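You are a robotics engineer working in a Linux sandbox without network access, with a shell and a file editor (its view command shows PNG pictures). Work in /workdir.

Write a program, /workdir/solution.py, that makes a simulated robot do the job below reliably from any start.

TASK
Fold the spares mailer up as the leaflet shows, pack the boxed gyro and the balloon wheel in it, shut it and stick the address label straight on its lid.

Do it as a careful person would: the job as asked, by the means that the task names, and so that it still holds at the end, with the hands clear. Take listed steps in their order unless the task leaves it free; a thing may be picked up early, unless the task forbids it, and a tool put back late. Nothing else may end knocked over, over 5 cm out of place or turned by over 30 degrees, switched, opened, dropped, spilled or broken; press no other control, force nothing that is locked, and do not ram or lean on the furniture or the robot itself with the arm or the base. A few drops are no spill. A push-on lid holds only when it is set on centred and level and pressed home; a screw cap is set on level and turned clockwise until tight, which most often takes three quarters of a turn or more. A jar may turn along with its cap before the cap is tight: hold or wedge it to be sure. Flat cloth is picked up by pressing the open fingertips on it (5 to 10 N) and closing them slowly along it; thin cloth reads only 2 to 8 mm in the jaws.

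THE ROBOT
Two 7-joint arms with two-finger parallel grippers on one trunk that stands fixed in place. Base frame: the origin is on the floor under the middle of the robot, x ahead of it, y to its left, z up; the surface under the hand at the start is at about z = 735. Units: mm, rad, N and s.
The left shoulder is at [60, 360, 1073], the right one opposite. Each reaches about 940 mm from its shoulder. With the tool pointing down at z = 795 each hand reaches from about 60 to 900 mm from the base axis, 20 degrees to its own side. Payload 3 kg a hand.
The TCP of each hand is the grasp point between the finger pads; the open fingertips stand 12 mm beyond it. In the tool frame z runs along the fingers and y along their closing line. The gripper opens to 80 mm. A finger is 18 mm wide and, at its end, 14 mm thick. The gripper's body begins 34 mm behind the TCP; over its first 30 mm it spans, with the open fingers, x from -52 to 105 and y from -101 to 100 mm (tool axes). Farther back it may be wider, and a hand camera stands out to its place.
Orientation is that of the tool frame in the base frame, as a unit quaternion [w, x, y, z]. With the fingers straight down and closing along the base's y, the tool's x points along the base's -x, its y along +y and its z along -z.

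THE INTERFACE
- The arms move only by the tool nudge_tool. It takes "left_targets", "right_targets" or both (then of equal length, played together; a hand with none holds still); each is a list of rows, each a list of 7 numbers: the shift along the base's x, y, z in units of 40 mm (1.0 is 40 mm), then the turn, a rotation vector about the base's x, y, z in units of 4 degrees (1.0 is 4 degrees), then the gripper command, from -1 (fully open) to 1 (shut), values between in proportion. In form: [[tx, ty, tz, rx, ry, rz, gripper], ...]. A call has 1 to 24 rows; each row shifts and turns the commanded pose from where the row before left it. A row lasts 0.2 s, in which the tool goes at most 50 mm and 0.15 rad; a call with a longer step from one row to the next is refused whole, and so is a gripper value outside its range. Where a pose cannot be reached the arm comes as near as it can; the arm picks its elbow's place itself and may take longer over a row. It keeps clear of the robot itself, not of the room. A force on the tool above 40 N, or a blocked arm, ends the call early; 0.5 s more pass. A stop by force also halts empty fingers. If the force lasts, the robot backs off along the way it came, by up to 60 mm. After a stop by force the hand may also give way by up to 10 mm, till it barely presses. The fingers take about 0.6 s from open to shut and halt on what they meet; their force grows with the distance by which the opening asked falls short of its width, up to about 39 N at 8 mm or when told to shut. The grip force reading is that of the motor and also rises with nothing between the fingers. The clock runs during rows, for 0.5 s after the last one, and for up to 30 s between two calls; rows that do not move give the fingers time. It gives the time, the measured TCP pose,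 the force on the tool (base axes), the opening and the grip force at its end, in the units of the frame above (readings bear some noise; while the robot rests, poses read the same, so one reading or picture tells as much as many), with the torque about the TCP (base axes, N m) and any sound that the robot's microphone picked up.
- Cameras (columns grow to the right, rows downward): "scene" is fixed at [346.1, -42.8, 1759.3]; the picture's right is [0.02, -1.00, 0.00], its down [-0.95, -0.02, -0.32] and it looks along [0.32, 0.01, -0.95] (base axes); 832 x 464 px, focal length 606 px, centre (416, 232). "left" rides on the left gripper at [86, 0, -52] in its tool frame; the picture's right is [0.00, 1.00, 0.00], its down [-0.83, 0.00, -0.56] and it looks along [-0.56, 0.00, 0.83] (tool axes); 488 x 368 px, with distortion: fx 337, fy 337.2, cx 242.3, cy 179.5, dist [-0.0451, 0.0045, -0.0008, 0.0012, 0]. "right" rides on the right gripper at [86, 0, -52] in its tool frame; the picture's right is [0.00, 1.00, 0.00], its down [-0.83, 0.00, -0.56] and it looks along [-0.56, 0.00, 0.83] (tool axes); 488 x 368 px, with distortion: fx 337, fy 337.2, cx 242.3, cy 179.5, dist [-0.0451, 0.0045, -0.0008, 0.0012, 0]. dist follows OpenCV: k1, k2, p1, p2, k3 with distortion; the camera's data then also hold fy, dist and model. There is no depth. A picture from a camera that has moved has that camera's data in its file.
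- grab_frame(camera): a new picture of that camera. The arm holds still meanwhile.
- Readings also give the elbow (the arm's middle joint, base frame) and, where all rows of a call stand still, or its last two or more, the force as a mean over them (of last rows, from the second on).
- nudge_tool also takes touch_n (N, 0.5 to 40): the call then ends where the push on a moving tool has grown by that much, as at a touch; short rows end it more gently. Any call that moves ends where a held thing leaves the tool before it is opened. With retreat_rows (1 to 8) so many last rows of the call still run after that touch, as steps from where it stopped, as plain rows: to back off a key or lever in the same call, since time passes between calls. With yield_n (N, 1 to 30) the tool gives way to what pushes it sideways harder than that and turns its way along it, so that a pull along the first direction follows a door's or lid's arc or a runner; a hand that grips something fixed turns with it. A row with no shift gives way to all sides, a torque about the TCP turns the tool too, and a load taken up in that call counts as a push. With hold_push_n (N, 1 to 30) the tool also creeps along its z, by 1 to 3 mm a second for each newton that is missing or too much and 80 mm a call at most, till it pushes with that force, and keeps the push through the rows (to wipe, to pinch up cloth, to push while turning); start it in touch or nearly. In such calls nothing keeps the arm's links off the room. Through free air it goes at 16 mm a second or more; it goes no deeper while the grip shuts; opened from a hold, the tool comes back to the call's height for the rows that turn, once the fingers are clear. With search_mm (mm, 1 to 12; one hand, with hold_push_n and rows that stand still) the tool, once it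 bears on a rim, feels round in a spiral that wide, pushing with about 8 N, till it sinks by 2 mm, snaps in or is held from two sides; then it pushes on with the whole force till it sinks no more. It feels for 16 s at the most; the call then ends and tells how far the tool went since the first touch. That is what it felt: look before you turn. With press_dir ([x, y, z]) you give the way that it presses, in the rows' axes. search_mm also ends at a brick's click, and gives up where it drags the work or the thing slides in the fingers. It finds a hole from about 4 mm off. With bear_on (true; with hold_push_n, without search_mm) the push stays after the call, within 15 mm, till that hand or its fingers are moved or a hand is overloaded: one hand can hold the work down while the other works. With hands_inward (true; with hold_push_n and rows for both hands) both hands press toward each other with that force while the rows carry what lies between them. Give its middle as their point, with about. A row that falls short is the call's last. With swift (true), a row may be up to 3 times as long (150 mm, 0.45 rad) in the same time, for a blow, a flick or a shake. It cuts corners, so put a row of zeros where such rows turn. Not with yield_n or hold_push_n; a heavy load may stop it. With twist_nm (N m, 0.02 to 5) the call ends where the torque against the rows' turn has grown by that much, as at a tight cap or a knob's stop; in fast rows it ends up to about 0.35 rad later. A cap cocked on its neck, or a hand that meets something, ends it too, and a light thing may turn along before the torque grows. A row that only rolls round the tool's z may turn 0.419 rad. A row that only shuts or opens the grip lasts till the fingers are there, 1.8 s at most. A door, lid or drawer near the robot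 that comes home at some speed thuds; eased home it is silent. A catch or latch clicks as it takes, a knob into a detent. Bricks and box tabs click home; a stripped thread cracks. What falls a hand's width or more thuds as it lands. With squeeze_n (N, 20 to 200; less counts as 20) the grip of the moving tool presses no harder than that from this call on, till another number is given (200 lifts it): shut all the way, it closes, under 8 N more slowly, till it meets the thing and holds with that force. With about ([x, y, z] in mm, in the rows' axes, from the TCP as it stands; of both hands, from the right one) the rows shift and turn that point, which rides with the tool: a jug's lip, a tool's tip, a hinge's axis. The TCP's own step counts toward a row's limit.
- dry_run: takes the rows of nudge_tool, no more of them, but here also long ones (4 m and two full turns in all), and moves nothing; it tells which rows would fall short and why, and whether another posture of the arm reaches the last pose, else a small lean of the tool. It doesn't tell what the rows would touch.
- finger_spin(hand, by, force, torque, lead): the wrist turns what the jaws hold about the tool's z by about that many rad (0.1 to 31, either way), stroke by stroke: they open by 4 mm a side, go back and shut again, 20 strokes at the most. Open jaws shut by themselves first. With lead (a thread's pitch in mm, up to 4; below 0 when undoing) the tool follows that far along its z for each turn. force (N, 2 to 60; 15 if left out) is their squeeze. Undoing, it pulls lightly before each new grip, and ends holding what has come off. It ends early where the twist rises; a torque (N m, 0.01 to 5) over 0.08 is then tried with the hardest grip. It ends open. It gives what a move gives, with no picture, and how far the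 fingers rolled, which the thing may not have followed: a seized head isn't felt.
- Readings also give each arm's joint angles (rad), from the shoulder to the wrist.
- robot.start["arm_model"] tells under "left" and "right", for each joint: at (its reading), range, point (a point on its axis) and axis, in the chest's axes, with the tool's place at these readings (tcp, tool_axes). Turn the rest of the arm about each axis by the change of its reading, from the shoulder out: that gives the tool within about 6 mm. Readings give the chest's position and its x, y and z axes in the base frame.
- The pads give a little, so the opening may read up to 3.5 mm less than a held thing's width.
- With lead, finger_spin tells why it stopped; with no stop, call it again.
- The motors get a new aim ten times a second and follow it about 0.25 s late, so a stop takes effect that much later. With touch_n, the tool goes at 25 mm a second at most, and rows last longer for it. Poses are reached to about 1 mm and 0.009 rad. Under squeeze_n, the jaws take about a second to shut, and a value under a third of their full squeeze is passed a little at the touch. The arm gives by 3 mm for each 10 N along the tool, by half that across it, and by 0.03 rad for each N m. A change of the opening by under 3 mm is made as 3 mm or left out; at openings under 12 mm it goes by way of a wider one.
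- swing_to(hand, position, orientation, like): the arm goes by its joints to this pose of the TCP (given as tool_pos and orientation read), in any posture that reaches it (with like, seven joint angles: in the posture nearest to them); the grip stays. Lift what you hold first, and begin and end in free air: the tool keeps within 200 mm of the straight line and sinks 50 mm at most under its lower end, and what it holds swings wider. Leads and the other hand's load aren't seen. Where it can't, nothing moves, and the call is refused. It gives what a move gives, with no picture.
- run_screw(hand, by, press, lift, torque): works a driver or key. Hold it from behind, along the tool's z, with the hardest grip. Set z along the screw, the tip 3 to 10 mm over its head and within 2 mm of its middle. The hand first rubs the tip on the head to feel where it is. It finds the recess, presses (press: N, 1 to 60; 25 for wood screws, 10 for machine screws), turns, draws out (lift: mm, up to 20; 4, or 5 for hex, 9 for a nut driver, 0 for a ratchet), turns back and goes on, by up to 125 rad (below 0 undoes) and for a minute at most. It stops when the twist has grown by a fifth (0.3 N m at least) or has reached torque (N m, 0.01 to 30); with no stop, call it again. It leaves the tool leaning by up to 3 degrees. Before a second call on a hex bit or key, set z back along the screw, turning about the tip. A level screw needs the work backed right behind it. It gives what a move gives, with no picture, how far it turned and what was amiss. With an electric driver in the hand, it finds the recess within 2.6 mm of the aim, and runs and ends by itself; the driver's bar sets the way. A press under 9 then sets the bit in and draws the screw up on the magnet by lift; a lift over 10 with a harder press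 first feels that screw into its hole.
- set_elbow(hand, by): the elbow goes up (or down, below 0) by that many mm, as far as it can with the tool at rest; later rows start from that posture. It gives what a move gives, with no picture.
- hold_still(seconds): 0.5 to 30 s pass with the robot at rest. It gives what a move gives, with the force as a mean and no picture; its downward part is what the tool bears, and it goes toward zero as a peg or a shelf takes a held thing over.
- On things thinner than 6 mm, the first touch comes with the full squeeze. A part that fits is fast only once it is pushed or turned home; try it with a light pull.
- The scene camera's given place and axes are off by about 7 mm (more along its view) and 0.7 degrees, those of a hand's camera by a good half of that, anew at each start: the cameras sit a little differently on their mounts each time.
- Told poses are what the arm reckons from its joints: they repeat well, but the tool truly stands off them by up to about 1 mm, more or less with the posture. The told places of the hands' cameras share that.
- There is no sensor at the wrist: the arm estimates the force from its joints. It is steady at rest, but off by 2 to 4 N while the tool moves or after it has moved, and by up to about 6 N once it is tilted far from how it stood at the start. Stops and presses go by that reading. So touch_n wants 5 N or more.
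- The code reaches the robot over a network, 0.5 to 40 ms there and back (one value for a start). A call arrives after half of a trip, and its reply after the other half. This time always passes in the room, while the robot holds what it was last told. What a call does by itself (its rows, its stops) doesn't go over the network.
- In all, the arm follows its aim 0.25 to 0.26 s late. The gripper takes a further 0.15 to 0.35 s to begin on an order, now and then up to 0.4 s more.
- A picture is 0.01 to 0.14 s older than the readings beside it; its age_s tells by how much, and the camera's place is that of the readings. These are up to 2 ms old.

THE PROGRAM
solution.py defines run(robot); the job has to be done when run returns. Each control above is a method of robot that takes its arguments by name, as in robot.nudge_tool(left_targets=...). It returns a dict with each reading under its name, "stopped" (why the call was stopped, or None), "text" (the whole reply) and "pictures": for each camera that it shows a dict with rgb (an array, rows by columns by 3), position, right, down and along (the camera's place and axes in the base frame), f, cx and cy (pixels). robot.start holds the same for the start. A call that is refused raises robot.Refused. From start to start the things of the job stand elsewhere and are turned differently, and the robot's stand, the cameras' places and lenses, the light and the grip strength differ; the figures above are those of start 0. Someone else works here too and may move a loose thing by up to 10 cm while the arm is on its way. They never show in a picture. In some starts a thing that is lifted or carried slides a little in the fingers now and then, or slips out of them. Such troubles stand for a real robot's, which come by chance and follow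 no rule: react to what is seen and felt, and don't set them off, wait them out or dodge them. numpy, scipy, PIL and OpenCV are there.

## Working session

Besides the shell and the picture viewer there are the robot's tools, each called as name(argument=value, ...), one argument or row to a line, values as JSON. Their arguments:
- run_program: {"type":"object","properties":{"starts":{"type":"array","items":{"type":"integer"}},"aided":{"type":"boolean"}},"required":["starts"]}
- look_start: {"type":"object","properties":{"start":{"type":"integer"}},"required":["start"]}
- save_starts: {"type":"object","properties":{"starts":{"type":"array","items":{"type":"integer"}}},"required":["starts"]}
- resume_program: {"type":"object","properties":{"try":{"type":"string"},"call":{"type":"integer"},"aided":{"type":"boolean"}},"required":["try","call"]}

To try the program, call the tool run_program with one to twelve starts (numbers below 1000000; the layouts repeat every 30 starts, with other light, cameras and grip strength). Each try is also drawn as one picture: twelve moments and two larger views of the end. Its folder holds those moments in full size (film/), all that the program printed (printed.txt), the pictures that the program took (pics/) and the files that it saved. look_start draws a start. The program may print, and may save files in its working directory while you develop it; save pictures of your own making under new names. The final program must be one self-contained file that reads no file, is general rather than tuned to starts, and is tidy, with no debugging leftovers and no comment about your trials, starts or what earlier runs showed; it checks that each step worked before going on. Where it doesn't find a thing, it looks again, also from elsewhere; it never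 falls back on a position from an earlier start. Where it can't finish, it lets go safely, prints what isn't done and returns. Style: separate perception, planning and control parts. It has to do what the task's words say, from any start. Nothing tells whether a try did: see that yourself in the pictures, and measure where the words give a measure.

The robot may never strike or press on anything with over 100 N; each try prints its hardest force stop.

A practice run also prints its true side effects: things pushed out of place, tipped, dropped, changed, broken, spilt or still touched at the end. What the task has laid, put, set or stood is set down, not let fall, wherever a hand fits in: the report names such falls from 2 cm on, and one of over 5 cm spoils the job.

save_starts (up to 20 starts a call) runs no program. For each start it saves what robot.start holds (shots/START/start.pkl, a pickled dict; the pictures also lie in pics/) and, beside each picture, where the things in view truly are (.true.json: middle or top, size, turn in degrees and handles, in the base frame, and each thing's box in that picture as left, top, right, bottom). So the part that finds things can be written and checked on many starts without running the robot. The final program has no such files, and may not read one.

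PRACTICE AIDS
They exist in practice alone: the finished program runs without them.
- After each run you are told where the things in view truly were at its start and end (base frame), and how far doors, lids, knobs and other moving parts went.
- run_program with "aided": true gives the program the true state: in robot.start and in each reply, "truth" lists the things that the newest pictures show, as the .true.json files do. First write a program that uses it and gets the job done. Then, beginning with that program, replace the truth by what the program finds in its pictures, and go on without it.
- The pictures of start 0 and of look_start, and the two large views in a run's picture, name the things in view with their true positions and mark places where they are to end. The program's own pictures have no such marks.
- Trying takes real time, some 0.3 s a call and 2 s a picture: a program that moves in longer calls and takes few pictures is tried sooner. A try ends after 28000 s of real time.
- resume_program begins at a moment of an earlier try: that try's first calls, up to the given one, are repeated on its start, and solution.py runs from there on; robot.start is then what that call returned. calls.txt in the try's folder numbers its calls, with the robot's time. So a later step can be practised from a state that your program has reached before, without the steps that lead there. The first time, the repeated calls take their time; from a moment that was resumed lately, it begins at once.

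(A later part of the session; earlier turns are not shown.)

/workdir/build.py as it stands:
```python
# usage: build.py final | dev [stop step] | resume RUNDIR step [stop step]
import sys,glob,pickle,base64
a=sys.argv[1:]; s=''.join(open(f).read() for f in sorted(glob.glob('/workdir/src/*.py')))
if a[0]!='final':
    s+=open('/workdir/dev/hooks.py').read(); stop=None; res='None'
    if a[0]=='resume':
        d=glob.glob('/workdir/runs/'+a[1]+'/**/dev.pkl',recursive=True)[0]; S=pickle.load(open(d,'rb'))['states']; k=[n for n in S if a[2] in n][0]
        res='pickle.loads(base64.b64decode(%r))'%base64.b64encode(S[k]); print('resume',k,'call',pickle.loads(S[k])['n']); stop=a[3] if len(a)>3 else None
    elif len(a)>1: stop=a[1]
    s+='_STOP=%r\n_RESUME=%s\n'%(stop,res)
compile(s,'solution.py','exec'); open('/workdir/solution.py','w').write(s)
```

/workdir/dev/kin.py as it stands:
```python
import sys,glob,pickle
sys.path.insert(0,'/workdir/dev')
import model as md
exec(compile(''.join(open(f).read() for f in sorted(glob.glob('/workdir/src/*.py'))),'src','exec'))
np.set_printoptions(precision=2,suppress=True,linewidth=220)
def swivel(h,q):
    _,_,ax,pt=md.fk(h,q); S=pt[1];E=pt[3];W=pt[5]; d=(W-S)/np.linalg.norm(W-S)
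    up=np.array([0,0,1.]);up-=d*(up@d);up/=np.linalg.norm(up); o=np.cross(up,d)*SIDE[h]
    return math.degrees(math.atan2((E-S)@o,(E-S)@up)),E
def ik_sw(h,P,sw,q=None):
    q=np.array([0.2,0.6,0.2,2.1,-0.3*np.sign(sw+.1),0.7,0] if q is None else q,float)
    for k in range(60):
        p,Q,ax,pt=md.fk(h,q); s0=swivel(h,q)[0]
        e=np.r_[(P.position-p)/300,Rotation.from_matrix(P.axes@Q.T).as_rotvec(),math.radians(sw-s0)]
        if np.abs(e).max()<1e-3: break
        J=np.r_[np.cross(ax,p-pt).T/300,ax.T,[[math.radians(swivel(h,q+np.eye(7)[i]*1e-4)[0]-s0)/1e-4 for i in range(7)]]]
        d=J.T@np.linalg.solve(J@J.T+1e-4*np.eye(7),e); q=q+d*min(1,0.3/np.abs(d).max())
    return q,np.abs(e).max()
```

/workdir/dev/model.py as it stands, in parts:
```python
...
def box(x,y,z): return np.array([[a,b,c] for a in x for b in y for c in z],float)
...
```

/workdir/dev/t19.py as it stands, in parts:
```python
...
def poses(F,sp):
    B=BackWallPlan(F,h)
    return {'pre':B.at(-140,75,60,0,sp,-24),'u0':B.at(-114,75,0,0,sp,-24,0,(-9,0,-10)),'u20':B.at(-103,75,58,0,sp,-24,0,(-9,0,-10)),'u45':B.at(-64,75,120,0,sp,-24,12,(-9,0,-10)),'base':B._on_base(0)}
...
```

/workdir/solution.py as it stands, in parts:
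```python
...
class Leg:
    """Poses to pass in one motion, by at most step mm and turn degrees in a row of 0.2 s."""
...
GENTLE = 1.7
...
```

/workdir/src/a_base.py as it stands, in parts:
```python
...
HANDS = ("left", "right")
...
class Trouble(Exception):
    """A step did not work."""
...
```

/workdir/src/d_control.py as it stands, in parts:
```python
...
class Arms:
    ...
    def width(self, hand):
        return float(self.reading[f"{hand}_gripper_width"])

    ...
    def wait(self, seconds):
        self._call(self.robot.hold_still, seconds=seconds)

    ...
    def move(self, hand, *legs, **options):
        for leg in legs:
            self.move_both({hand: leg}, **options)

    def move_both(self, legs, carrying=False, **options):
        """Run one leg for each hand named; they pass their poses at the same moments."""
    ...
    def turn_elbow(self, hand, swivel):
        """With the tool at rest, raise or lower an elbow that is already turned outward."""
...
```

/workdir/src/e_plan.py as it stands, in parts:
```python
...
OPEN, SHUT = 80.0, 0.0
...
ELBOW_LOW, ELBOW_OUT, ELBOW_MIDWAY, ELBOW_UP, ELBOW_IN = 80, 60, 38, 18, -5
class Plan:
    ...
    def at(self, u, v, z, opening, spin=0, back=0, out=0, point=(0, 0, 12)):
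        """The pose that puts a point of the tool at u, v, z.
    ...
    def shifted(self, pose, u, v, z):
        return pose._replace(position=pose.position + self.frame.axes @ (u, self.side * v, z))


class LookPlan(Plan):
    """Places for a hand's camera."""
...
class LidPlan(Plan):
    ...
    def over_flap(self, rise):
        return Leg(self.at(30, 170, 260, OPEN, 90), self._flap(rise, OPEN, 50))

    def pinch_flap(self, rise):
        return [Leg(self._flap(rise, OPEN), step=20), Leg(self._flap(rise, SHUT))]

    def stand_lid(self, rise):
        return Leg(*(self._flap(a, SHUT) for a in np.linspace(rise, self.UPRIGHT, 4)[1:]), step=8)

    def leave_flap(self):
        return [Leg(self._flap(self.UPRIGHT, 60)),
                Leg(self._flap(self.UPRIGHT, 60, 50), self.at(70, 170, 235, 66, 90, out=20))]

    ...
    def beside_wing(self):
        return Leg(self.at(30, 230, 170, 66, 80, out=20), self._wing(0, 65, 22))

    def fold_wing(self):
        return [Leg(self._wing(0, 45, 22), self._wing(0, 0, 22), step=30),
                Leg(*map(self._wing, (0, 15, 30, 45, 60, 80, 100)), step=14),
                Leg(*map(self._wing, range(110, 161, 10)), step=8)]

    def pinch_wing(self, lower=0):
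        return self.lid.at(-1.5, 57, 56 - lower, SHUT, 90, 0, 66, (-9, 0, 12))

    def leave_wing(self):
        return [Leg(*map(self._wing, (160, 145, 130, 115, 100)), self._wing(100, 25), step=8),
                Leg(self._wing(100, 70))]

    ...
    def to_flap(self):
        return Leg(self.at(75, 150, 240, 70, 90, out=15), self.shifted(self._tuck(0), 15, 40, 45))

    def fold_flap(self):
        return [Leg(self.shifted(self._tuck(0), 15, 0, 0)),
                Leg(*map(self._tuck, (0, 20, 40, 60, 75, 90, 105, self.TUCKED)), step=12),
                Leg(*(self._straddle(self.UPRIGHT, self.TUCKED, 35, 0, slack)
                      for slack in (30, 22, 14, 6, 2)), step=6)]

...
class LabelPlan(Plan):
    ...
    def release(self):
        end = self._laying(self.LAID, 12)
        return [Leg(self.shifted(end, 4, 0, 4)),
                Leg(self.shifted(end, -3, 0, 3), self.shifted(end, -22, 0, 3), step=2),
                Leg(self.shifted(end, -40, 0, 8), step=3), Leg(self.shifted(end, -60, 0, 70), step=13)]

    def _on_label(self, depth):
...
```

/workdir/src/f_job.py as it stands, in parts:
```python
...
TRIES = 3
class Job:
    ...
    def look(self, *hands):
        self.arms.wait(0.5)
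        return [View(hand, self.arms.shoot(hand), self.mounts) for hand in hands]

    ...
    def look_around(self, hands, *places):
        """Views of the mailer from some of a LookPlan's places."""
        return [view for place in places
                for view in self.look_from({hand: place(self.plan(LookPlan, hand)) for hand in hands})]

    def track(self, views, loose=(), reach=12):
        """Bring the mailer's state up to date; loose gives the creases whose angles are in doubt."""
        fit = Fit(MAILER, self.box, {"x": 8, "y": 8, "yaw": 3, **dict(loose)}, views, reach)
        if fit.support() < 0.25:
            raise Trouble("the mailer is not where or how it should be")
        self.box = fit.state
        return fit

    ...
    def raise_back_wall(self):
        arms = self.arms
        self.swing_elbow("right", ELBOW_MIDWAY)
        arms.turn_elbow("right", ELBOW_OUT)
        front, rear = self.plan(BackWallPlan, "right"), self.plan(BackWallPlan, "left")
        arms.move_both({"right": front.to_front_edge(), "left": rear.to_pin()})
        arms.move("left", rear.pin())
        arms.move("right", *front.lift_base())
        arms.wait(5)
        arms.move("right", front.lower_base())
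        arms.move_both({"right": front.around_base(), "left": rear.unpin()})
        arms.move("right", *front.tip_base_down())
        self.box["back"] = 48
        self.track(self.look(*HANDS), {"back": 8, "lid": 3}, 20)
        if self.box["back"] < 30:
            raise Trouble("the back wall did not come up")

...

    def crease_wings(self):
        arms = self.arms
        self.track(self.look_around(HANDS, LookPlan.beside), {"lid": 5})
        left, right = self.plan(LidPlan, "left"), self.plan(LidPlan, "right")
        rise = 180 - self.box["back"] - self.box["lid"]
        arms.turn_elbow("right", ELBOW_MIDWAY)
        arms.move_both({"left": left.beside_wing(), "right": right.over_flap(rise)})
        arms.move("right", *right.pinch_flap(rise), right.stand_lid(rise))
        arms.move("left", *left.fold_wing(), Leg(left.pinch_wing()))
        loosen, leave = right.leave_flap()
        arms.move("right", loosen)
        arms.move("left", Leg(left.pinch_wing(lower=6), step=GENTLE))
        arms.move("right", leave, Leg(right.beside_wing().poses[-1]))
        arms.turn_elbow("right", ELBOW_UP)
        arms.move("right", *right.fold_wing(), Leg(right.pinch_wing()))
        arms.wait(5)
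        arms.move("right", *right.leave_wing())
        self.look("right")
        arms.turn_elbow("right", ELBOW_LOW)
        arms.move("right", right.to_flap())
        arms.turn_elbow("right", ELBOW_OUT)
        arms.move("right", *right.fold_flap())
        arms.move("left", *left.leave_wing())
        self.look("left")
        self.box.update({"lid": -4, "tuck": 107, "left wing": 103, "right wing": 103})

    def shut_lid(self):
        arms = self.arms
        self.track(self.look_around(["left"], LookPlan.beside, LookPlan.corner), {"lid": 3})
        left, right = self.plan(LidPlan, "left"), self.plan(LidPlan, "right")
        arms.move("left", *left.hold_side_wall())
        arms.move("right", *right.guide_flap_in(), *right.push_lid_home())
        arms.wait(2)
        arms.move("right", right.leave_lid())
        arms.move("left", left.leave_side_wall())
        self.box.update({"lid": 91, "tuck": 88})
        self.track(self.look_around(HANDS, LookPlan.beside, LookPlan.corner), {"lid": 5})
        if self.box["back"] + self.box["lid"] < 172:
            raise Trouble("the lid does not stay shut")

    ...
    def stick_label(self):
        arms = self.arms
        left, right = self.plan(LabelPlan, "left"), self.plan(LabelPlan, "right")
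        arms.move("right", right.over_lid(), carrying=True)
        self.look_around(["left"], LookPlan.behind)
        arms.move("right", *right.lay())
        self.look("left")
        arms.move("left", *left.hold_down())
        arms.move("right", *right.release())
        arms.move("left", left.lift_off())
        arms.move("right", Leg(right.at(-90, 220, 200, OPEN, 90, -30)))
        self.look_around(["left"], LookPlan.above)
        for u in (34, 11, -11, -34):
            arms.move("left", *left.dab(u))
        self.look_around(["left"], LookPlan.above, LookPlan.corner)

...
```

```bash
cd /workdir && cat dev/mock.py && cat dev/t24.py && tail -75 runs/063_start0/log.txt
```

```text
import sys,glob,pickle
sys.path.insert(0,'/workdir/dev')
import model as md, lay
exec(compile(''.join(open(f).read() for f in sorted(glob.glob('/workdir/src/*.py'))),'src','exec'))
np.set_printoptions(precision=1,suppress=True,linewidth=200)
S=int(sys.argv[1]); T=lay.load(S); start=pickle.load(open(f'/workdir/shots/{S}/start.pkl','rb'))
tr=lambda n:dict(x=T[n]['centre'][0],y=T[n]['centre'][1],yaw=T[n]['yaw']+90)
lab=tr('address label'); board=dict(x=lab['x']-3,y=lab['y']+345,yaw=0)
def where():
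    f=sys._getframe()
    while f and not (isinstance(f.f_locals.get('self'),Job) and f.f_code.co_name in cur): f=f.f_back
    return '%s:%d'%(f.f_code.co_name,f.f_lineno-f.f_code.co_firstlineno)
def follow(h,q,P):
    lo,hi=np.array(md.AM[h]['range']).T
    for k in range(8):
        p,Q,ax,pt=md.fk(h,q); e=np.r_[(P.position-p)/1000,Rotation.from_matrix(P.axes@Q.T).as_rotvec()]
        if np.abs(e).max()<1e-4: break
        J=np.r_[np.cross(ax,p-pt).T/1000,ax.T]; q=np.clip(q+J.T@np.linalg.solve(J@J.T+1e-5*np.eye(6),e),lo,hi)
    return q
QQ='q' in sys.argv
W={h:[] for h in HANDS}; LK={h:Linkage(start,h) for h in HANDS}
Arms.bear_down=lambda *a:None
_w=Arms.width; Arms.width=lambda s,h:{"lock_side_wall":9,"crease_wing":5.5}.get(sys._getframe(1).f_code.co_name,_w(s,h))
def shelf(h,q):
    if h=='right': return 999
    return md.shelf_gap(q,board['y'])[0] if md.fk(h,q)[3][:,1].max()>board['y']+400 else 60
    p,Q,ax,pt=md.fk(h,q); Y=board['y']+620; out=[]
    for c,a,l,r in ((pt[3],ax[3],115,58),(pt[5],ax[5],130,55),(pt[1],ax[1],110,58)):
        if c is pt[1] or np.allclose(c,pt[1]): continue
        out.append(Y-c[1]-l*abs(a[1])-r*math.sqrt(1-a[1]**2))
    out+=[Y-v[:,1].max() for v in md.hand(p,Q,80).values()]
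    return min(out)
LAST=[0]; _po=Linkage.posture
def _pp(s,P,sw):
    LAST[0]=_po(s,P,sw); t,r,_=s.forward(LAST[0])
    if abs(r-sw)>1 or np.linalg.norm(t.origin-P.position)>1: print('POSTURE MISSED',where(),sw,r,LAST[0])
    return LAST[0]
Linkage.posture=_pp
class R:
    class Refused(Exception): pass
    def __init__(s): s.start=start; s.r=dict(start); s.r['stopped']=None; s.t=0; s.k=0; s.P={h:Arms(s).aim[h] for h in HANDS}; s.seen=set(); s.q={h:np.array(start[h+'_joint angles'],float) for h in HANDS}
    def put(s,h,P):
        s.P[h]=P; x,y,z,w=Rotation.from_matrix(P.axes).as_quat(); s.r.update({h+'_tool_pos':P.position,h+'_orientation':[w,x,y,z],h+'_gripper_width':max(P.opening,3) if not s.w else s.w})
    w=0
    def check(s):
        H={h:md.hand(P.position,P.axes,P.opening) for h,P in s.P.items()}
        c=md.clear(H['left'],H['right'],6)
        room={'feeder':md.box((lab['x']-21,lab['x']+97),(lab['y']-60,lab['y']+60),(747,822)),'label':md.box((lab['x']-45,lab['x']+45),(lab['y']-33,lab['y']+33),(821,822))}
        c+=md.clear(H['right'],room,6)
        g=md.arms_gap(s.q['left'],s.q['right']); c+=[g] if g[0]<8 else []
        f=sys._getframe(); 
        while f and not (isinstance(f.f_locals.get('self'),Job) and f.f_code.co_name in cur): f=f.f_back
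        if c and f and (f.f_lineno,c[0][1:]) not in s.seen: s.seen.add((f.f_lineno,c[0][1:])); print('   near',f.f_code.co_name,f.f_lineno-f.f_code.co_firstlineno,c[:2])
    def nudge_tool(s,left_targets=None,right_targets=None,**k):
        n=len(left_targets or right_targets); assert n<=24; s.t+=.2*n+.5; s.k+=1
        for i in range(n):
            for h,rows in (('left',left_targets),('right',right_targets)):
                if rows:
                    r=np.array(rows[i]); assert np.linalg.norm(r[:3])*40<=50 and np.radians(np.linalg.norm(r[3:6])*4)<=.15,r
                    P=s.P[h]; s.put(h,Pose(P.position+40*r[:3],Rotation.from_rotvec(np.radians(4*r[3:6])).as_matrix()@P.axes,40-40*r[6]))
                    s.q[h]=q=follow(h,s.q[h],s.P[h]); s.r[h+'_joint angles']=q; lo,hi=np.array(md.AM[h]['range']).T; m=np.minimum(q-lo,hi-q); W[h].append((q[5],LK[h].forward(q)[1],m.min(),m.argmin()+1,s.k,shelf(h,q)))
            if CHECK and (i%3==0 or i==n-1): s.check()
        if QQ: print(s.k,where(),*[(h[0],np.round(s.q[h],2).tolist(),round(LK[h].forward(s.q[h])[1]),round(shelf(h,s.q[h]))) for h,t in (('left',left_targets),('right',right_targets)) if t])
        return dict(s.r)
    def hold_still(s,seconds): s.t+=seconds; s.k+=1; return dict(s.r)
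    def swing_to(s,hand,position,orientation,like):
        w,x,y,z=orientation; s.put(hand,Pose(np.array(position),Rotation.from_quat([x,y,z,w]).as_matrix(),s.P[hand].opening)); s.t+=3; s.q[hand]=np.array(like); s.r[hand+'_joint angles']=s.q[hand]; return dict(s.r)
    def set_elbow(s,hand,by):
        s.q[hand]=LAST[0]; s.r[hand+'_joint angles']=s.q[hand]; s.t+=2; return dict(s.r)
CHECK='c' in sys.argv
cur=[n for n in dir(Job) if n[0]!='_' and n not in('look','look_from','look_around')]
robot=R(); job=Job(robot); truth={MAILER:tr('spares mailer'),BOARD:board,GYRO:tr('boxed gyro'),WHEEL:tr('balloon wheel'),LABEL:lab}
pics=[0]
def View(*a): pics[0]+=1
Arms.shoot=lambda *a:None
def search(shape,views,area,z=0):
    if job.station: v=job.station.local(Frame.of(job.box).origin)[1]; return job.station.moved((0,v*(abs(v)<30),0)).state(),1
    return truth[shape],1
flap_angle=lambda *a:90
stands_upright=lambda *a:True
def find(shape,views,area,z=0):
    if z==CARD: robot.w=0; return {**job.box,'y':job.box['y']-30}
    robot.w={GYRO:45,WHEEL:52}.get(shape,0); return truth[shape]
class Fit:
    def __init__(s,shape,guess,spread,*a,**k): s.state=dict(guess); s.error={k:1 for k in spread}
    def support(s,*a): return 1
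for name,step in job.steps():
    try: step()
    except Trouble as e: print('TROUBLE',e)
    o=''
    for h in HANDS:
        w=np.array(W[h]); W[h]=[]
        o+=' | %s q6 %5.2f sw %3.0f..%3.0f lim %.2f(%d) %s'%(h[0],w[:,0].min(),w[:,1].min(),w[:,1].max(),w[:,2].min(),w[w[:,2].argmin(),3],'shelf %4.0f'%w[:,5].min() if h=='left' else '') if len(w) else ' |'+' '*48
    print('%-24s t=%3.0f'%(name,robot.t),o)
from kin import *
start=pickle.load(open('/workdir/shots/0/start.pkl','rb')); L=Linkage(start,'right')
def follow(h,q,P):
    for k in range(8):
        p,Q,ax,pt=md.fk(h,q); e=np.r_[(P.position-p)/1000,Rotation.from_matrix(P.axes@Q.T).as_rotvec()]
        if np.abs(e).max()<1e-4: break
        J=np.r_[np.cross(ax,p-pt).T/1000,ax.T]; q=q+J.T@np.linalg.solve(J@J.T+1e-5*np.eye(6),e)
    return q
for x,y in ((527,-145),(530,-60),(530,96)):
    F=Frame.on_board(x,y); P=BackWallPlan(F,'right'); a=LookPlan(F,'right').aloft(); q=L.posture(a,60); out=[]
    for leg in [P.to_front_edge(),*P.lift_base(),P.lower_base(),P.around_base(),*P.tip_base_down()]:
        o=''
        for b in leg.poses:
            m=0;m7=0
            for p in between(a,b,leg.rows_between(a,b)): q=follow('right',q,p); m=max(m,q[3]); m7=max(m7,q[6])
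            a=b; o+=' %.2f/%.1f/%.1f/%d'%(m,q[5],m7,swivel('right',q)[0])
        print(o)
    print()
   FIT boxed gyro [221] err [-0.5  2.   0.6] sup 0.60 n68 x=589.5(0.5) y=-33.0(0.2) yaw=-89.4(0.6)
   FIND boxed gyro [221] score 0.58 
== packing the wheel after call 221
222 t397 pack:6 l 586,1,748 y0 t0   | l[0,-2,0] w80 s-12 r[-2,0,0] w80  
223 t398 pack:6 w 586,1,748 y0 t0   | l[0,-1,-1] w80 r[-2,0,0] w80  
   FIT balloon wheel [224] err [ 0.9  2.3 77. ] sup 1.00 n48 x=590.9(0.2) y=274.3(0.2) yaw=0.0(0.1)
   FIND balloon wheel [224] score 0.90 
225 t400 pack:6 l 586,1,748 y0 t0   | l[0,-1,2] w80 s-13 r[-1,-1,0] w80  
226 t401 pack:6 w 586,1,748 y0 t0   | l[0,-1,1] w80 r[-1,-1,1] w80  
227 t402 pack:6 w 586,1,748 y0 t0   | l[0,-1,1] w80 r[-1,-1,1] w80  
   FIT balloon wheel [228] err [-0.1  2.  77. ] sup 1.00 n29 x=589.9(0.4) y=274.0(0.3) yaw=0.0(0.1)
   FIND balloon wheel [228] score 0.89 
229 t404 pack:7 l 586,1,748 y0 t0   | l[0,0,0] w80 s-13 r[-1,-1,1] w80  
230 t406 pack:8 l 586,1,748 y0 t0 Li=79 Lo=86 Lt=62 wheel[590, 273, 756, -77, 1] | l[0,0,1] w49 s-13 r[-1,-1,1] w80  
231 t407 pack:9 w 586,1,748 y0 t0 Li=59 Lo=51 Lt=55  | l[0,0,1] w49 r[-1,-1,1] w80  
232 t410 pack:13 l 586,1,748 y0 t0 Lo=45 Lt=57 wheel[588, 38, 787, -77, 1] | l[0,1,2] w49 s-15 r[0,0,1] w80  
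233 t412 pack:14 l 586,1,748 y0 t0 Li=64 Lo=41 Lt=60 wheel[589, 38, 767, -76, 1] | l[0,-1,1] w49 s-15 r[0,0,1] w80  
234 t413 pack:17 l 585,3,748 y0 t0 Lo=37  gyro[590, -33, 758, 270, 0] wheel[589, 39, 758, -76, 0] | l[0,-1,1] w62 s-15 r[0,0,1] w80  
235 t415 pack:18 l 585,3,748 y0 t0 Li=59 Lo=40 Lt=57  | l[-1,0,0] w62 s-14 r[0,-1,0] w80  
236 t416 pack:19 l 585,3,748 y0 t0   | l[-1,-1,0] w80 s-12 r[-1,0,0] w80  
237 t416 pack:19 w 585,3,748 y0 t0   | l[-1,0,0] w80 r[-1,0,0] w80  
   FIT balloon wheel [238] err [ 0.6  1.3 76. ] sup 1.00 n43 x=589.6(0.3) y=40.3(0.2) yaw=0.0(0.1)
   FIND balloon wheel [238] score 0.91 
== creasing the wings after call 238
239 t420 crease_wings:2 lr 585,3,748 y0 t0   | l[-1,0,1] w80 s-4 r[-2,0,1] w80 s67  
240 t420 crease_wings:2 w 585,3,748 y0 t0   | l[0,0,0] w80 r[-1,0,1] w80  
   FIT mailer [241, 242] err [ 2.5 -0.1 -0.4] sup 0.54 n140 x=587.5(0.3) y=2.9(0.2) yaw=-0.4(0.2) lid=-21.2(0.5)
243 t422 crease_wings:5 r 585,3,748 y0 t0   | l[0,0,1] w80 r[0,-1,0] w80 s37  
244 t425 crease_wings:6 lr 585,3,748 y0 t0   | l[0,1,-1] w66 s-7 r[0,0,1] w80 s44  
245 t426 crease_wings:7 r 585,3,748 y0 t0   | l[0,1,-1] w66 r[-1,0,1] w80 s43  
246 t428 crease_wings:7 r 594,3,748 y0 t0 lid=-19 T=17  gyro[598, -34, 758, 270, 0] wheel[597, 39, 758, -77, 0] | l[0,1,-1] w66 r[-1,0,2] w2 s44  
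247 t429 crease_wings:7 r 584,2,750 y0 t1 lid=-11 T=8  gyro[587, -34, 760, 270, 1] wheel[586, 38, 760, -77, 1] | l[0,0,-1] w66 r[-1,0,0] w2 s43  
248 t431 crease_wings:8 l 584,2,750 y0 t1   | l[1,1,1] w66 s-5 r[-1,0,0] w2  
249 t434 crease_wings:8 l 573,-2,750 y0 t1 B=89 Lw=94 Lo=47 T=12  gyro[576, -38, 761, 270, 1] wheel[575, 34, 760, -76, 1] | l[1,3,1] w66 s-1 r[-2,-3,1] w2  
250 t436 crease_wings:8 l 588,1,749 y-1 t1 B=90 Lw=161 Lo=49 lid=-6 T=6  gyro[589, -35, 760, 269, 1] wheel[589, 37, 759, -77, 1] | l[0,3,1] w21 s0 r[0,-2,1] w2  
251 t437 crease_wings:8 l 590,1,749 y0 t0 Lw=172  gyro[591, -35, 760, 270, 0] wheel[591, 37, 759, -77, 0] | l[-1,3,0] w6 s0 r[1,-1,1] w2  
252 t438 crease_wings:10 r 592,-1,749 y2 t0   gyro[595, -36, 759, -88, 0] wheel[592, 36, 759, -75, 0] | l[1,1,0] w5 r[-2,0,0] w60 s42  
253 t439 crease_wings:11 l 592,-1,749 y2 t0   | l[0,2,12] w5 s0 r[-2,0,0] w60  
254 t441 crease_wings:12 r 593,-1,749 y2 t0   gyro[596, -36, 759, -88, 0] | l[-1,4,11] w5 r[-1,1,-1] w66 s50  
255 t442 crease_wings:12 r 593,-1,748 y2 t0   gyro[596, -36, 758, -88, 0] wheel[592, 36, 758, -75, 0] | l[0,2,11] w5 r[-1,0,2] w66 s70  
256 t444 crease_wings:13 r 593,-1,748 y2 t0  wheel[592, 35, 758, -75, 0] | l[1,0,10] w5 r[-2,1,2] w66 s23  
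257 t445 crease_wings:14 r 593,-1,748 y2 t0   | l[1,1,10] w5 r[-2,0,2] w66 s24  
258 t448 crease_wings:14 r 591,0,748 y2 t0 Rw=101  gyro[594, -36, 758, -89, 0] wheel[591, 36, 758, -75, 0] | l[1,3,12] w5 r[-2,-2,1] w66 s34  
259 t450 crease_wings:14 r 592,0,748 y2 t0 Rw=153  | l[1,2,10] w5 r[-1,-2,2] w19 s37  
260 t451 crease_wings:14 r 589,2,749 y0 t0 Rw=172  gyro[590, -34, 759, 269, 0] wheel[590, 38, 759, -77, 0] | l[-1,3,12] w6 r[0,-3,1] w6 s37  
261 t456 crease_wings:15 w 589,2,749 y0 t0   | l[0,3,12] w6 r[0,-3,1] w6  
262 t459 crease_wings:16 r 591,1,748 y1 t0 Rw=101  gyro[593, -35, 758, -89, 0] wheel[591, 37, 758, -76, 0] | l[1,3,10] w5 r[-1,1,1] w66 s34  
263 t460 crease_wings:16 r 591,1,748 y1 t0   | l[2,2,11] w5 r[-2,1,2] w66 s32  
264 t461 crease_wings:17 w 591,1,748 y1 t0   | l[2,2,11] w5 r[-1,1,2] w66  
266 t464 crease_wings:18 r 591,1,748 y1 t0   | l[2,2,12] w5 r[-1,0,1] w66 s80  
267 t466 crease_wings:19 r 591,0,748 y1 t0   | l[2,3,10] w5 r[0,-1,0] w70 s41  
268 t467 crease_wings:20 r 591,0,749 y1 t0   gyro[593, -35, 759, -89, 0] wheel[591, 37, 759, -76, 0] | l[0,3,11] w5 r[0,0,0] w70 s58  
269 t468 crease_wings:21 r 591,0,748 y1 t0   gyro[593, -35, 758, -89, 0] wheel[591, 37, 758, -76, 0] | l[0,3,12] w5 r[0,0,2] w70 s58  
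270 t472 crease_wings:21 r 591,0,749 y1 t0 T=106  gyro[593, -35, 759, -89, 0] wheel[591, 37, 759, -76, 0] | l[-1,3,11] w5 r[0,-2,6] w70 s57  
271 t473 crease_wings:21 r 593,-1,748 y2 t0 T=108  gyro[596, -36, 758, -88, 0] wheel[592, 36, 758, -75, 0] | l[-3,2,12] w5 r[4,0,4] w37 s56  
272 t476 crease_wings:22 l 593,-1,748 y2 t0 Lw=105 Lo=43 lid=-4  | l[2,1,1] w66 s-1 r[-1,-1,3] w37  
273 t476 crease_wings:22 l 593,-1,748 y2 t0  wheel[593, 36, 758, -75, 0] | l[1,-1,0] w66 s-2 r[-1,-2,4] w37  
274 t477 crease_wings:23 w 593,0,748 y2 t0   | l[2,1,1] w66 r[-1,0,3] w37  
== shutting the lid after call 275
276 t481 shut_lid:2 l 594,0,748 y2 t0   | l[0,0,1] w80 s-4 r[-1,0,3] w37  
277 t482 shut_lid:2 w 594,0,748 y2 t0   | l[0,0,1] w80 r[-1,1,3] w37  
279 t484 shut_lid:2 l 594,0,748 y2 t0   | l[0,0,1] w80 s-4 r[-1,1,2] w37  
280 t485 shut_lid:2 w 594,0,748 y2 t0   | l[0,0,1] w80 r[-1,0,3] w37  
   FIT mailer [278, 281] err [ 0.9 -1.9 -0.2] sup 0.38 n138 x=594.9(0.2) y=-1.9(0.8) yaw=1.8(0.2) lid=-3.3(2.7)
282 t488 shut_lid:4 l 594,0,748 y2 t0   | l[1,1,0] w70 s-2 r[-1,0,3] w37  
283 t491 shut_lid:4 l 594,-1,748 y2 t0 Li=55 Lo=41 Lt=68 wheel[594, 36, 758, -75, 0] | l[-6,6,23] w70 s-2 r[-1,-1,2] w37  
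284 t492 shut_lid:5 r 594,-1,748 y2 t0 lid=3  gyro[597, -37, 758, -88, 0] wheel[594, 35, 758, -75, 0] | l[-5,6,23] w70 r[-1,3,2] w37 s55  
285 t494 shut_lid:5 r 593,-2,748 y1 t0 LBe=95 LFe=96 Li=103 Lw=113 Lo=47 Lt=20 lid=17  gyro[595, -37, 758, -89, 0] wheel[593, 35, 758, -76, 0] | l[-5,6,25] w70 r[8,0,14] w38 s52  
286 t495 shut_lid:5 r 596,-2,748 y2 t0 Li=73 Lw=110 Lo=42 Lt=51 lid=28  gyro[599, -38, 758, -89, 0] wheel[596, 34, 758, -75, 0] | l[0,1,4] w70 r[-2,-2,5] w38 s48  STOP stopped in row 4 (left hand): the force on the tool passed its limit at 40 N (the readings are from after the 
287 t497 shut_lid:5 l 596,-2,748 y2 t0 LBe=92 LFe=92 Li=62 Lw=105 Lo=40 Lt=62  | l[-1,2,28] w70 s-2 r[0,-1,2] w38  
288 t499 give_up:4 l 597,-3,748 y2 t0 LFe=89 Li=68 Lt=56 label[708, -350, 822, 0, 0] | l[0,1,1] w80 s-2 r[-1,-2,3] w38  
289 t502 give_up:5 l 597,-2,748 y2 t0 Li=60 Lw=103  | l[-1,1,0] w80 s-1 r[-1,-2,3] w38  
290 t503 give_up:4 r 597,-2,748 y2 t0 lid=30 T=101  | l[-1,0,0] w80 r[-1,-1,3] w58 s48  
291 t505 give_up:5 r 597,-2,748 y2 t0 Lt=41 lid=12 T=65 wheel[597, 34, 758, -75, 0] | l[1,1,-1] w80 r[-1,-2,0] w58 s47  
END {'B': 90.4, 'lid': 12.0, 'F': 91.2, 'LBe': 92.5, 'RBe': 90.1, 'RFe': 90.1, 'Ri': 90.8, 'Ro': 90.5, 'Rt': 88.1, 'LFe': 89.4, 'Li': 60.2, 'Lo': 39.7, 'Lt': 40.7, 'T': 64.7, 'Lw': 103.4, 'Rw': 101.3} [([180.1, 314.0, 1372.8], [0.442, 0.152, -0.119, 2.155, 0.937, 0.822, -1.874]), ([297.0, -436.0, 1284.0], [-0.644, 0.803, 1.435, 2.009, -1.208, 1.066, -0.293])]
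```

```bash
cd /workdir && python3 - <<'E'
import re
p='src/f_job.py'; s=open(p).read()
old=s[s.index("    def crease_wings(self):"):s.index("    def shut_lid(self):")]
new='''    def crease_wing(self, hand):
        """Fold a wing onto the lid and pinch the two together."""
        plan = self.plan(LidPlan, hand)
        for _ in range(TRIES):
            self.arms.move(hand, *plan.fold_wing(), Leg(plan.pinch_wing()))
            if 4 < self.arms.width(hand) < 9:
                return
            self.arms.move(hand, *plan.leave_wing())
        raise Trouble(f"the {hand} wing does not fold over")

    def crease_wings(self):
        """One hand steadies the lid while the other one folds; the right hand ends holding the tuck flap bent."""
        arms = self.arms
        left, right = self.plan(LidPlan, "left"), self.plan(LidPlan, "right")
        rise = 180 - self.box["back"] - self.box["lid"]
        arms.turn_elbow("right", ELBOW_MIDWAY)
        arms.move_both({"left": left.beside_wing(), "right": right.over_flap(rise)})
        arms.move("right", *right.pinch_flap(rise), right.stand_lid(rise))
        self.crease_wing("left")
        loosen, leave = right.leave_flap()
        arms.move("right", loosen)
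        arms.move("left", Leg(left.pinch_wing(lower=6), step=GENTLE))
        arms.move("right", leave, Leg(right.beside_wing().poses[-1]))
        arms.turn_elbow("right", ELBOW_UP)
        self.crease_wing("right")
        arms.wait(5)
        arms.move("right", *right.leave_wing())
        self.look("right")
        arms.turn_elbow("right", ELBOW_LOW)
        arms.move("right", right.to_flap())
        arms.turn_elbow("right", ELBOW_OUT)
        arms.move("right", *right.fold_flap())
        arms.move("left", *left.leave_wing())
        self.look("left")
        self.box.update({"lid": -4, "tuck": 107, "left wing": 103, "right wing": 103})

'''
new=new.replace('''        arms = self.arms
        left, right = self.plan(LidPlan, "left"), self.plan(LidPlan, "right")
        rise''','''        arms = self.arms
        self.track(self.look_around(HANDS, LookPlan.beside), {"lid": 5})
        left, right = self.plan(LidPlan, "left"), self.plan(LidPlan, "right")
        rise''')
s=s.replace(old,new)
s=s.replace('''Leg(right.at(-90, 220, 200, OPEN, 90, -30))''','''right.withdraw()''')
open(p,'w').write(s)
p='src/e_plan.py'; s=open(p).read()
s=s.replace('''                Leg(self.shifted(end, -40, 0, 8), step=3), Leg(self.shifted(end, -60, 0, 70), step=13)]
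''','''                Leg(self.shifted(end, -40, 0, 8), step=3), Leg(self.at(-60, 50, 130, 12, 90, -30), step=13)]

    def withdraw(self):
        return Leg(self.at(-30, 150, 190, OPEN, 90, -15), self.at(0, 230, 220, OPEN, 90))
''')
open(p,'w').write(s)
E
python3 dev/mock.py 3 c | tail -32; python3 build.py resume 063_start0 "locking the left wall"
```

```text
finding the things       t= 10  | l q6  0.78 sw  -0..  6 lim 0.79(4) shelf   18 | r q6  0.67 sw  -2..  1 lim 0.60(4) 
placing the blank        t= 25  | l q6  0.53 sw  -6..  3 lim 0.06(7) shelf   58 | r q6  0.35 sw  -2..  1 lim 0.47(7) 
raising the back wall    t= 60  | l q6  0.77 sw   3.. 37 lim 0.40(2) shelf   57 | r q6  0.25 sw  -1.. 58 lim 0.25(4) 
creasing the back wall   t= 97  | l q6  0.88 sw   8.. 35 lim 0.53(2) shelf   33 | r q6  0.81 sw  48.. 58 lim 0.31(7) 
raising the front wall   t=114  | l q6  0.54 sw   4.. 10 lim 0.82(4) shelf   35 | r q6  0.84 sw  49.. 58 lim 0.35(4) 
taking it in the left hand t=121  | l q6  0.64 sw  10.. 20 lim 0.82(4) shelf   53 | r q6  0.95 sw  54.. 55 lim 0.47(4) 
folding the right ears   t=173  |                                                 | r q6  0.67 sw  46.. 81 lim 0.19(2) 
locking the right wall   t=202  |                                                 | r q6  0.69 sw  49.. 65 lim 0.50(2) 
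taking it in the right hand t=212  | l q6  0.64 sw  11.. 20 lim 0.73(4) shelf   31 | r q6  1.04 sw  57.. 61 lim 0.47(4) 
folding the left ears    t=265  | l q6  0.28 sw  14.. 42 lim 0.54(7) shelf   29 |                                                
locking the left wall    t=296  | l q6  0.41 sw  13.. 28 lim 0.60(2) shelf   45 |                                                
letting go of the tray   t=311  | l q6  0.73 sw  -4.. 16 lim 0.81(4) shelf   59 | r q6  1.04 sw  54.. 63 lim 0.48(4) 
packing the gyro         t=333  | l q6  0.42 sw -15.. -2 lim 0.74(4) shelf   48 |                                                
packing the wheel        t=350  | l q6  0.39 sw -14.. -5 lim 0.72(4) shelf   58 |                                                
creasing the wings       t=404  | l q6  0.64 sw -12..  4 lim 0.80(4) shelf   58 | r q6  0.84 sw  18.. 75 lim 0.33(2) 
shutting the lid         t=438  | l q6  0.43 sw  -4..  3 lim 0.71(4) shelf   58 | r q6  0.88 sw  49.. 58 lim 0.52(4) 
   near peel_label 10 [(1.5, 'tip+', 'label')]
   near peel_label 12 [(-2.9, 'tip+', 'label')]
   near peel_label 13 [(-2.0, 'tip+', 'label')]
peeling the label        t=459  |                                                 | r q6  0.32 sw  43.. 62 lim 0.34(5) 
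sticking the label on    t=514  | l q6  0.73 sw -14..  9 lim 0.80(2) shelf   60 | r q6  0.35 sw  46.. 57 lim 0.30(4) 
resume locking the left wall call 165
```

resume_program(
  try="063_start0",
  call=165,
  aided=true,
)

```text
start 0: the program ran to its end; ended at 615 s after 204 calls; force stops 0; side effects: none; picture: runs/064_start0/film.png
truly, at the start (base frame, mm): spares mailer middle [619.0, -6.0, 748.0], turned -90.0 degrees; boxed gyro middle [763.0, 316.0, 755.0], turned 56.0 degrees; spares mailer inside top [623.0, -6.0, 750.0], turned -90.0 degrees; balloon wheel middle [590.0, 272.0, 755.0], turned -167.0 degrees; address label middle [707.0, -350.0, 822.0], turned -90.0 degrees; spares mailer right front ear middle [535.0, -126.0, 748.0], turned to -0.0 degrees (shut 90.0, open 0.0); spares mailer right wall top middle [620.0, -166.0, 748.0], turned to -0.0 degrees (shut 90.0, open 0.0); spares mailer right outer wall middle [620.0, -134.0, 748.0], turned to 0.0 degrees (shut 90.0, open 0.0); spares mailer right inner wall middle [620.0, -198.0, 748.0], turned to -0.0 degrees (shut 90.0, open 0.0); spares mailer right back ear middle [704.0, -125.0, 748.0], turned to 0.0 degrees (shut 90.0, open 0.0); spares mailer front wall middle [533.0, -7.0, 748.0], turned to 0.0 degrees (shut 90.0, open 0.0); spares mailer back wall middle [704.0, -5.0, 748.0], turned to -0.0 degrees (shut 90.0, open 0.0); spares mailer left inner wall middle [617.0, 186.0, 748.0], turned to -0.0 degrees (shut 90.0, open 0.0); black project board middle [702.0, -5.0, 741.0], turned -90.0 degrees; spares mailer left front ear middle [533.0, 113.0, 748.0], turned to -0.0 degrees (shut 90.0, open 0.0); spares mailer left wall top middle [617.0, 154.0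, 748.0], turned to -0.0 degrees (shut 90.0, open 0.0)
truly, at the end (base frame, mm): address label middle [597.0, -22.0, 806.0], turned -88.0 degrees; spares mailer left wall top middle [589.0, 95.0, 807.0], turned to 88.7 degrees (shut 90.0, open 0.0); spares mailer left outer wall middle [589.0, 98.0, 778.0], turned to 89.5 degrees (shut 90.0, open 0.0); spares mailer left inner wall middle [589.0, 91.0, 778.0], turned to 90.6 degrees (shut 90.0, open 0.0); spares mailer left lid wing middle [591.0, 82.0, 783.0], turned to 103.2 degrees (shut 90.0, open 0.0); spares mailer right wall top middle [598.0, -95.0, 807.0], turned to 87.4 degrees (shut 90.0, open 0.0); spares mailer lid middle [594.0, 0.0, 804.0], turned to 91.5 degrees (shut 90.0, open 0.0); spares mailer front wall middle [537.0, -3.0, 777.0], turned to 89.4 degrees (shut 90.0, open 0.0); spares mailer tuck flap middle [540.0, -3.0, 776.0], turned to 88.0 degrees (shut 90.0, open 0.0); spares mailer right outer wall middle [598.0, -99.0, 778.0], turned to 89.5 degrees (shut 90.0, open 0.0); spares mailer right inner wall middle [598.0, -92.0, 778.0], turned to 91.9 degrees (shut 90.0, open 0.0); spares mailer right lid wing middle [598.0, -83.0, 783.0], turned to 101.2 degrees (shut 90.0, open 0.0); spares mailer back wall middle [650.0, 2.0, 778.0], turned to 90.9 degrees (shut 90.0, open 0.0); label feeder middle [749.0, -350.0, 784.0], turned -90.0 degrees; black project board middle [702.0, -6.0, 741.0], turned -90.0 degrees
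truly, parts that move: spares mailer right front ear turns from 90 (shut) to 0 (open) degrees: -0 at the start, -0 to 162.4 on the way, 89.5 at the end; spares mailer right wall top turns from 90 (shut) to 0 (open) degrees: -0 at the start, -0 to 89.7 on the way, 87.4 at the end; spares mailer right outer wall turns from 90 (shut) to 0 (open) degrees: 0 at the start, -0.1 to 90.6 on the way, 89.5 at the end; spares mailer right inner wall turns from 90 (shut) to 0 (open) degrees: -0 at the start, -0 to 136.2 on the way, 91.9 at the end; spares mailer right back ear turns from 90 (shut) to 0 (open) degrees: 0 at the start, -31.7 to 159.2 on the way, 89.5 at the end; spares mailer front wall turns from 90 (shut) to 0 (open) degrees: 0 at the start, -0.9 to 91.8 on the way, 89.4 at the end; spares mailer back wall turns from 90 (shut) to 0 (open) degrees: -0 at the start, -0.1 to 154.8 on the way, 90.9 at the end; spares mailer left inner wall turns from 90 (shut) to 0 (open) degrees: -0 at the start, -0 to 110.4 on the way, 90.6 at the end
The mailer is packed, shut and labelled.
```

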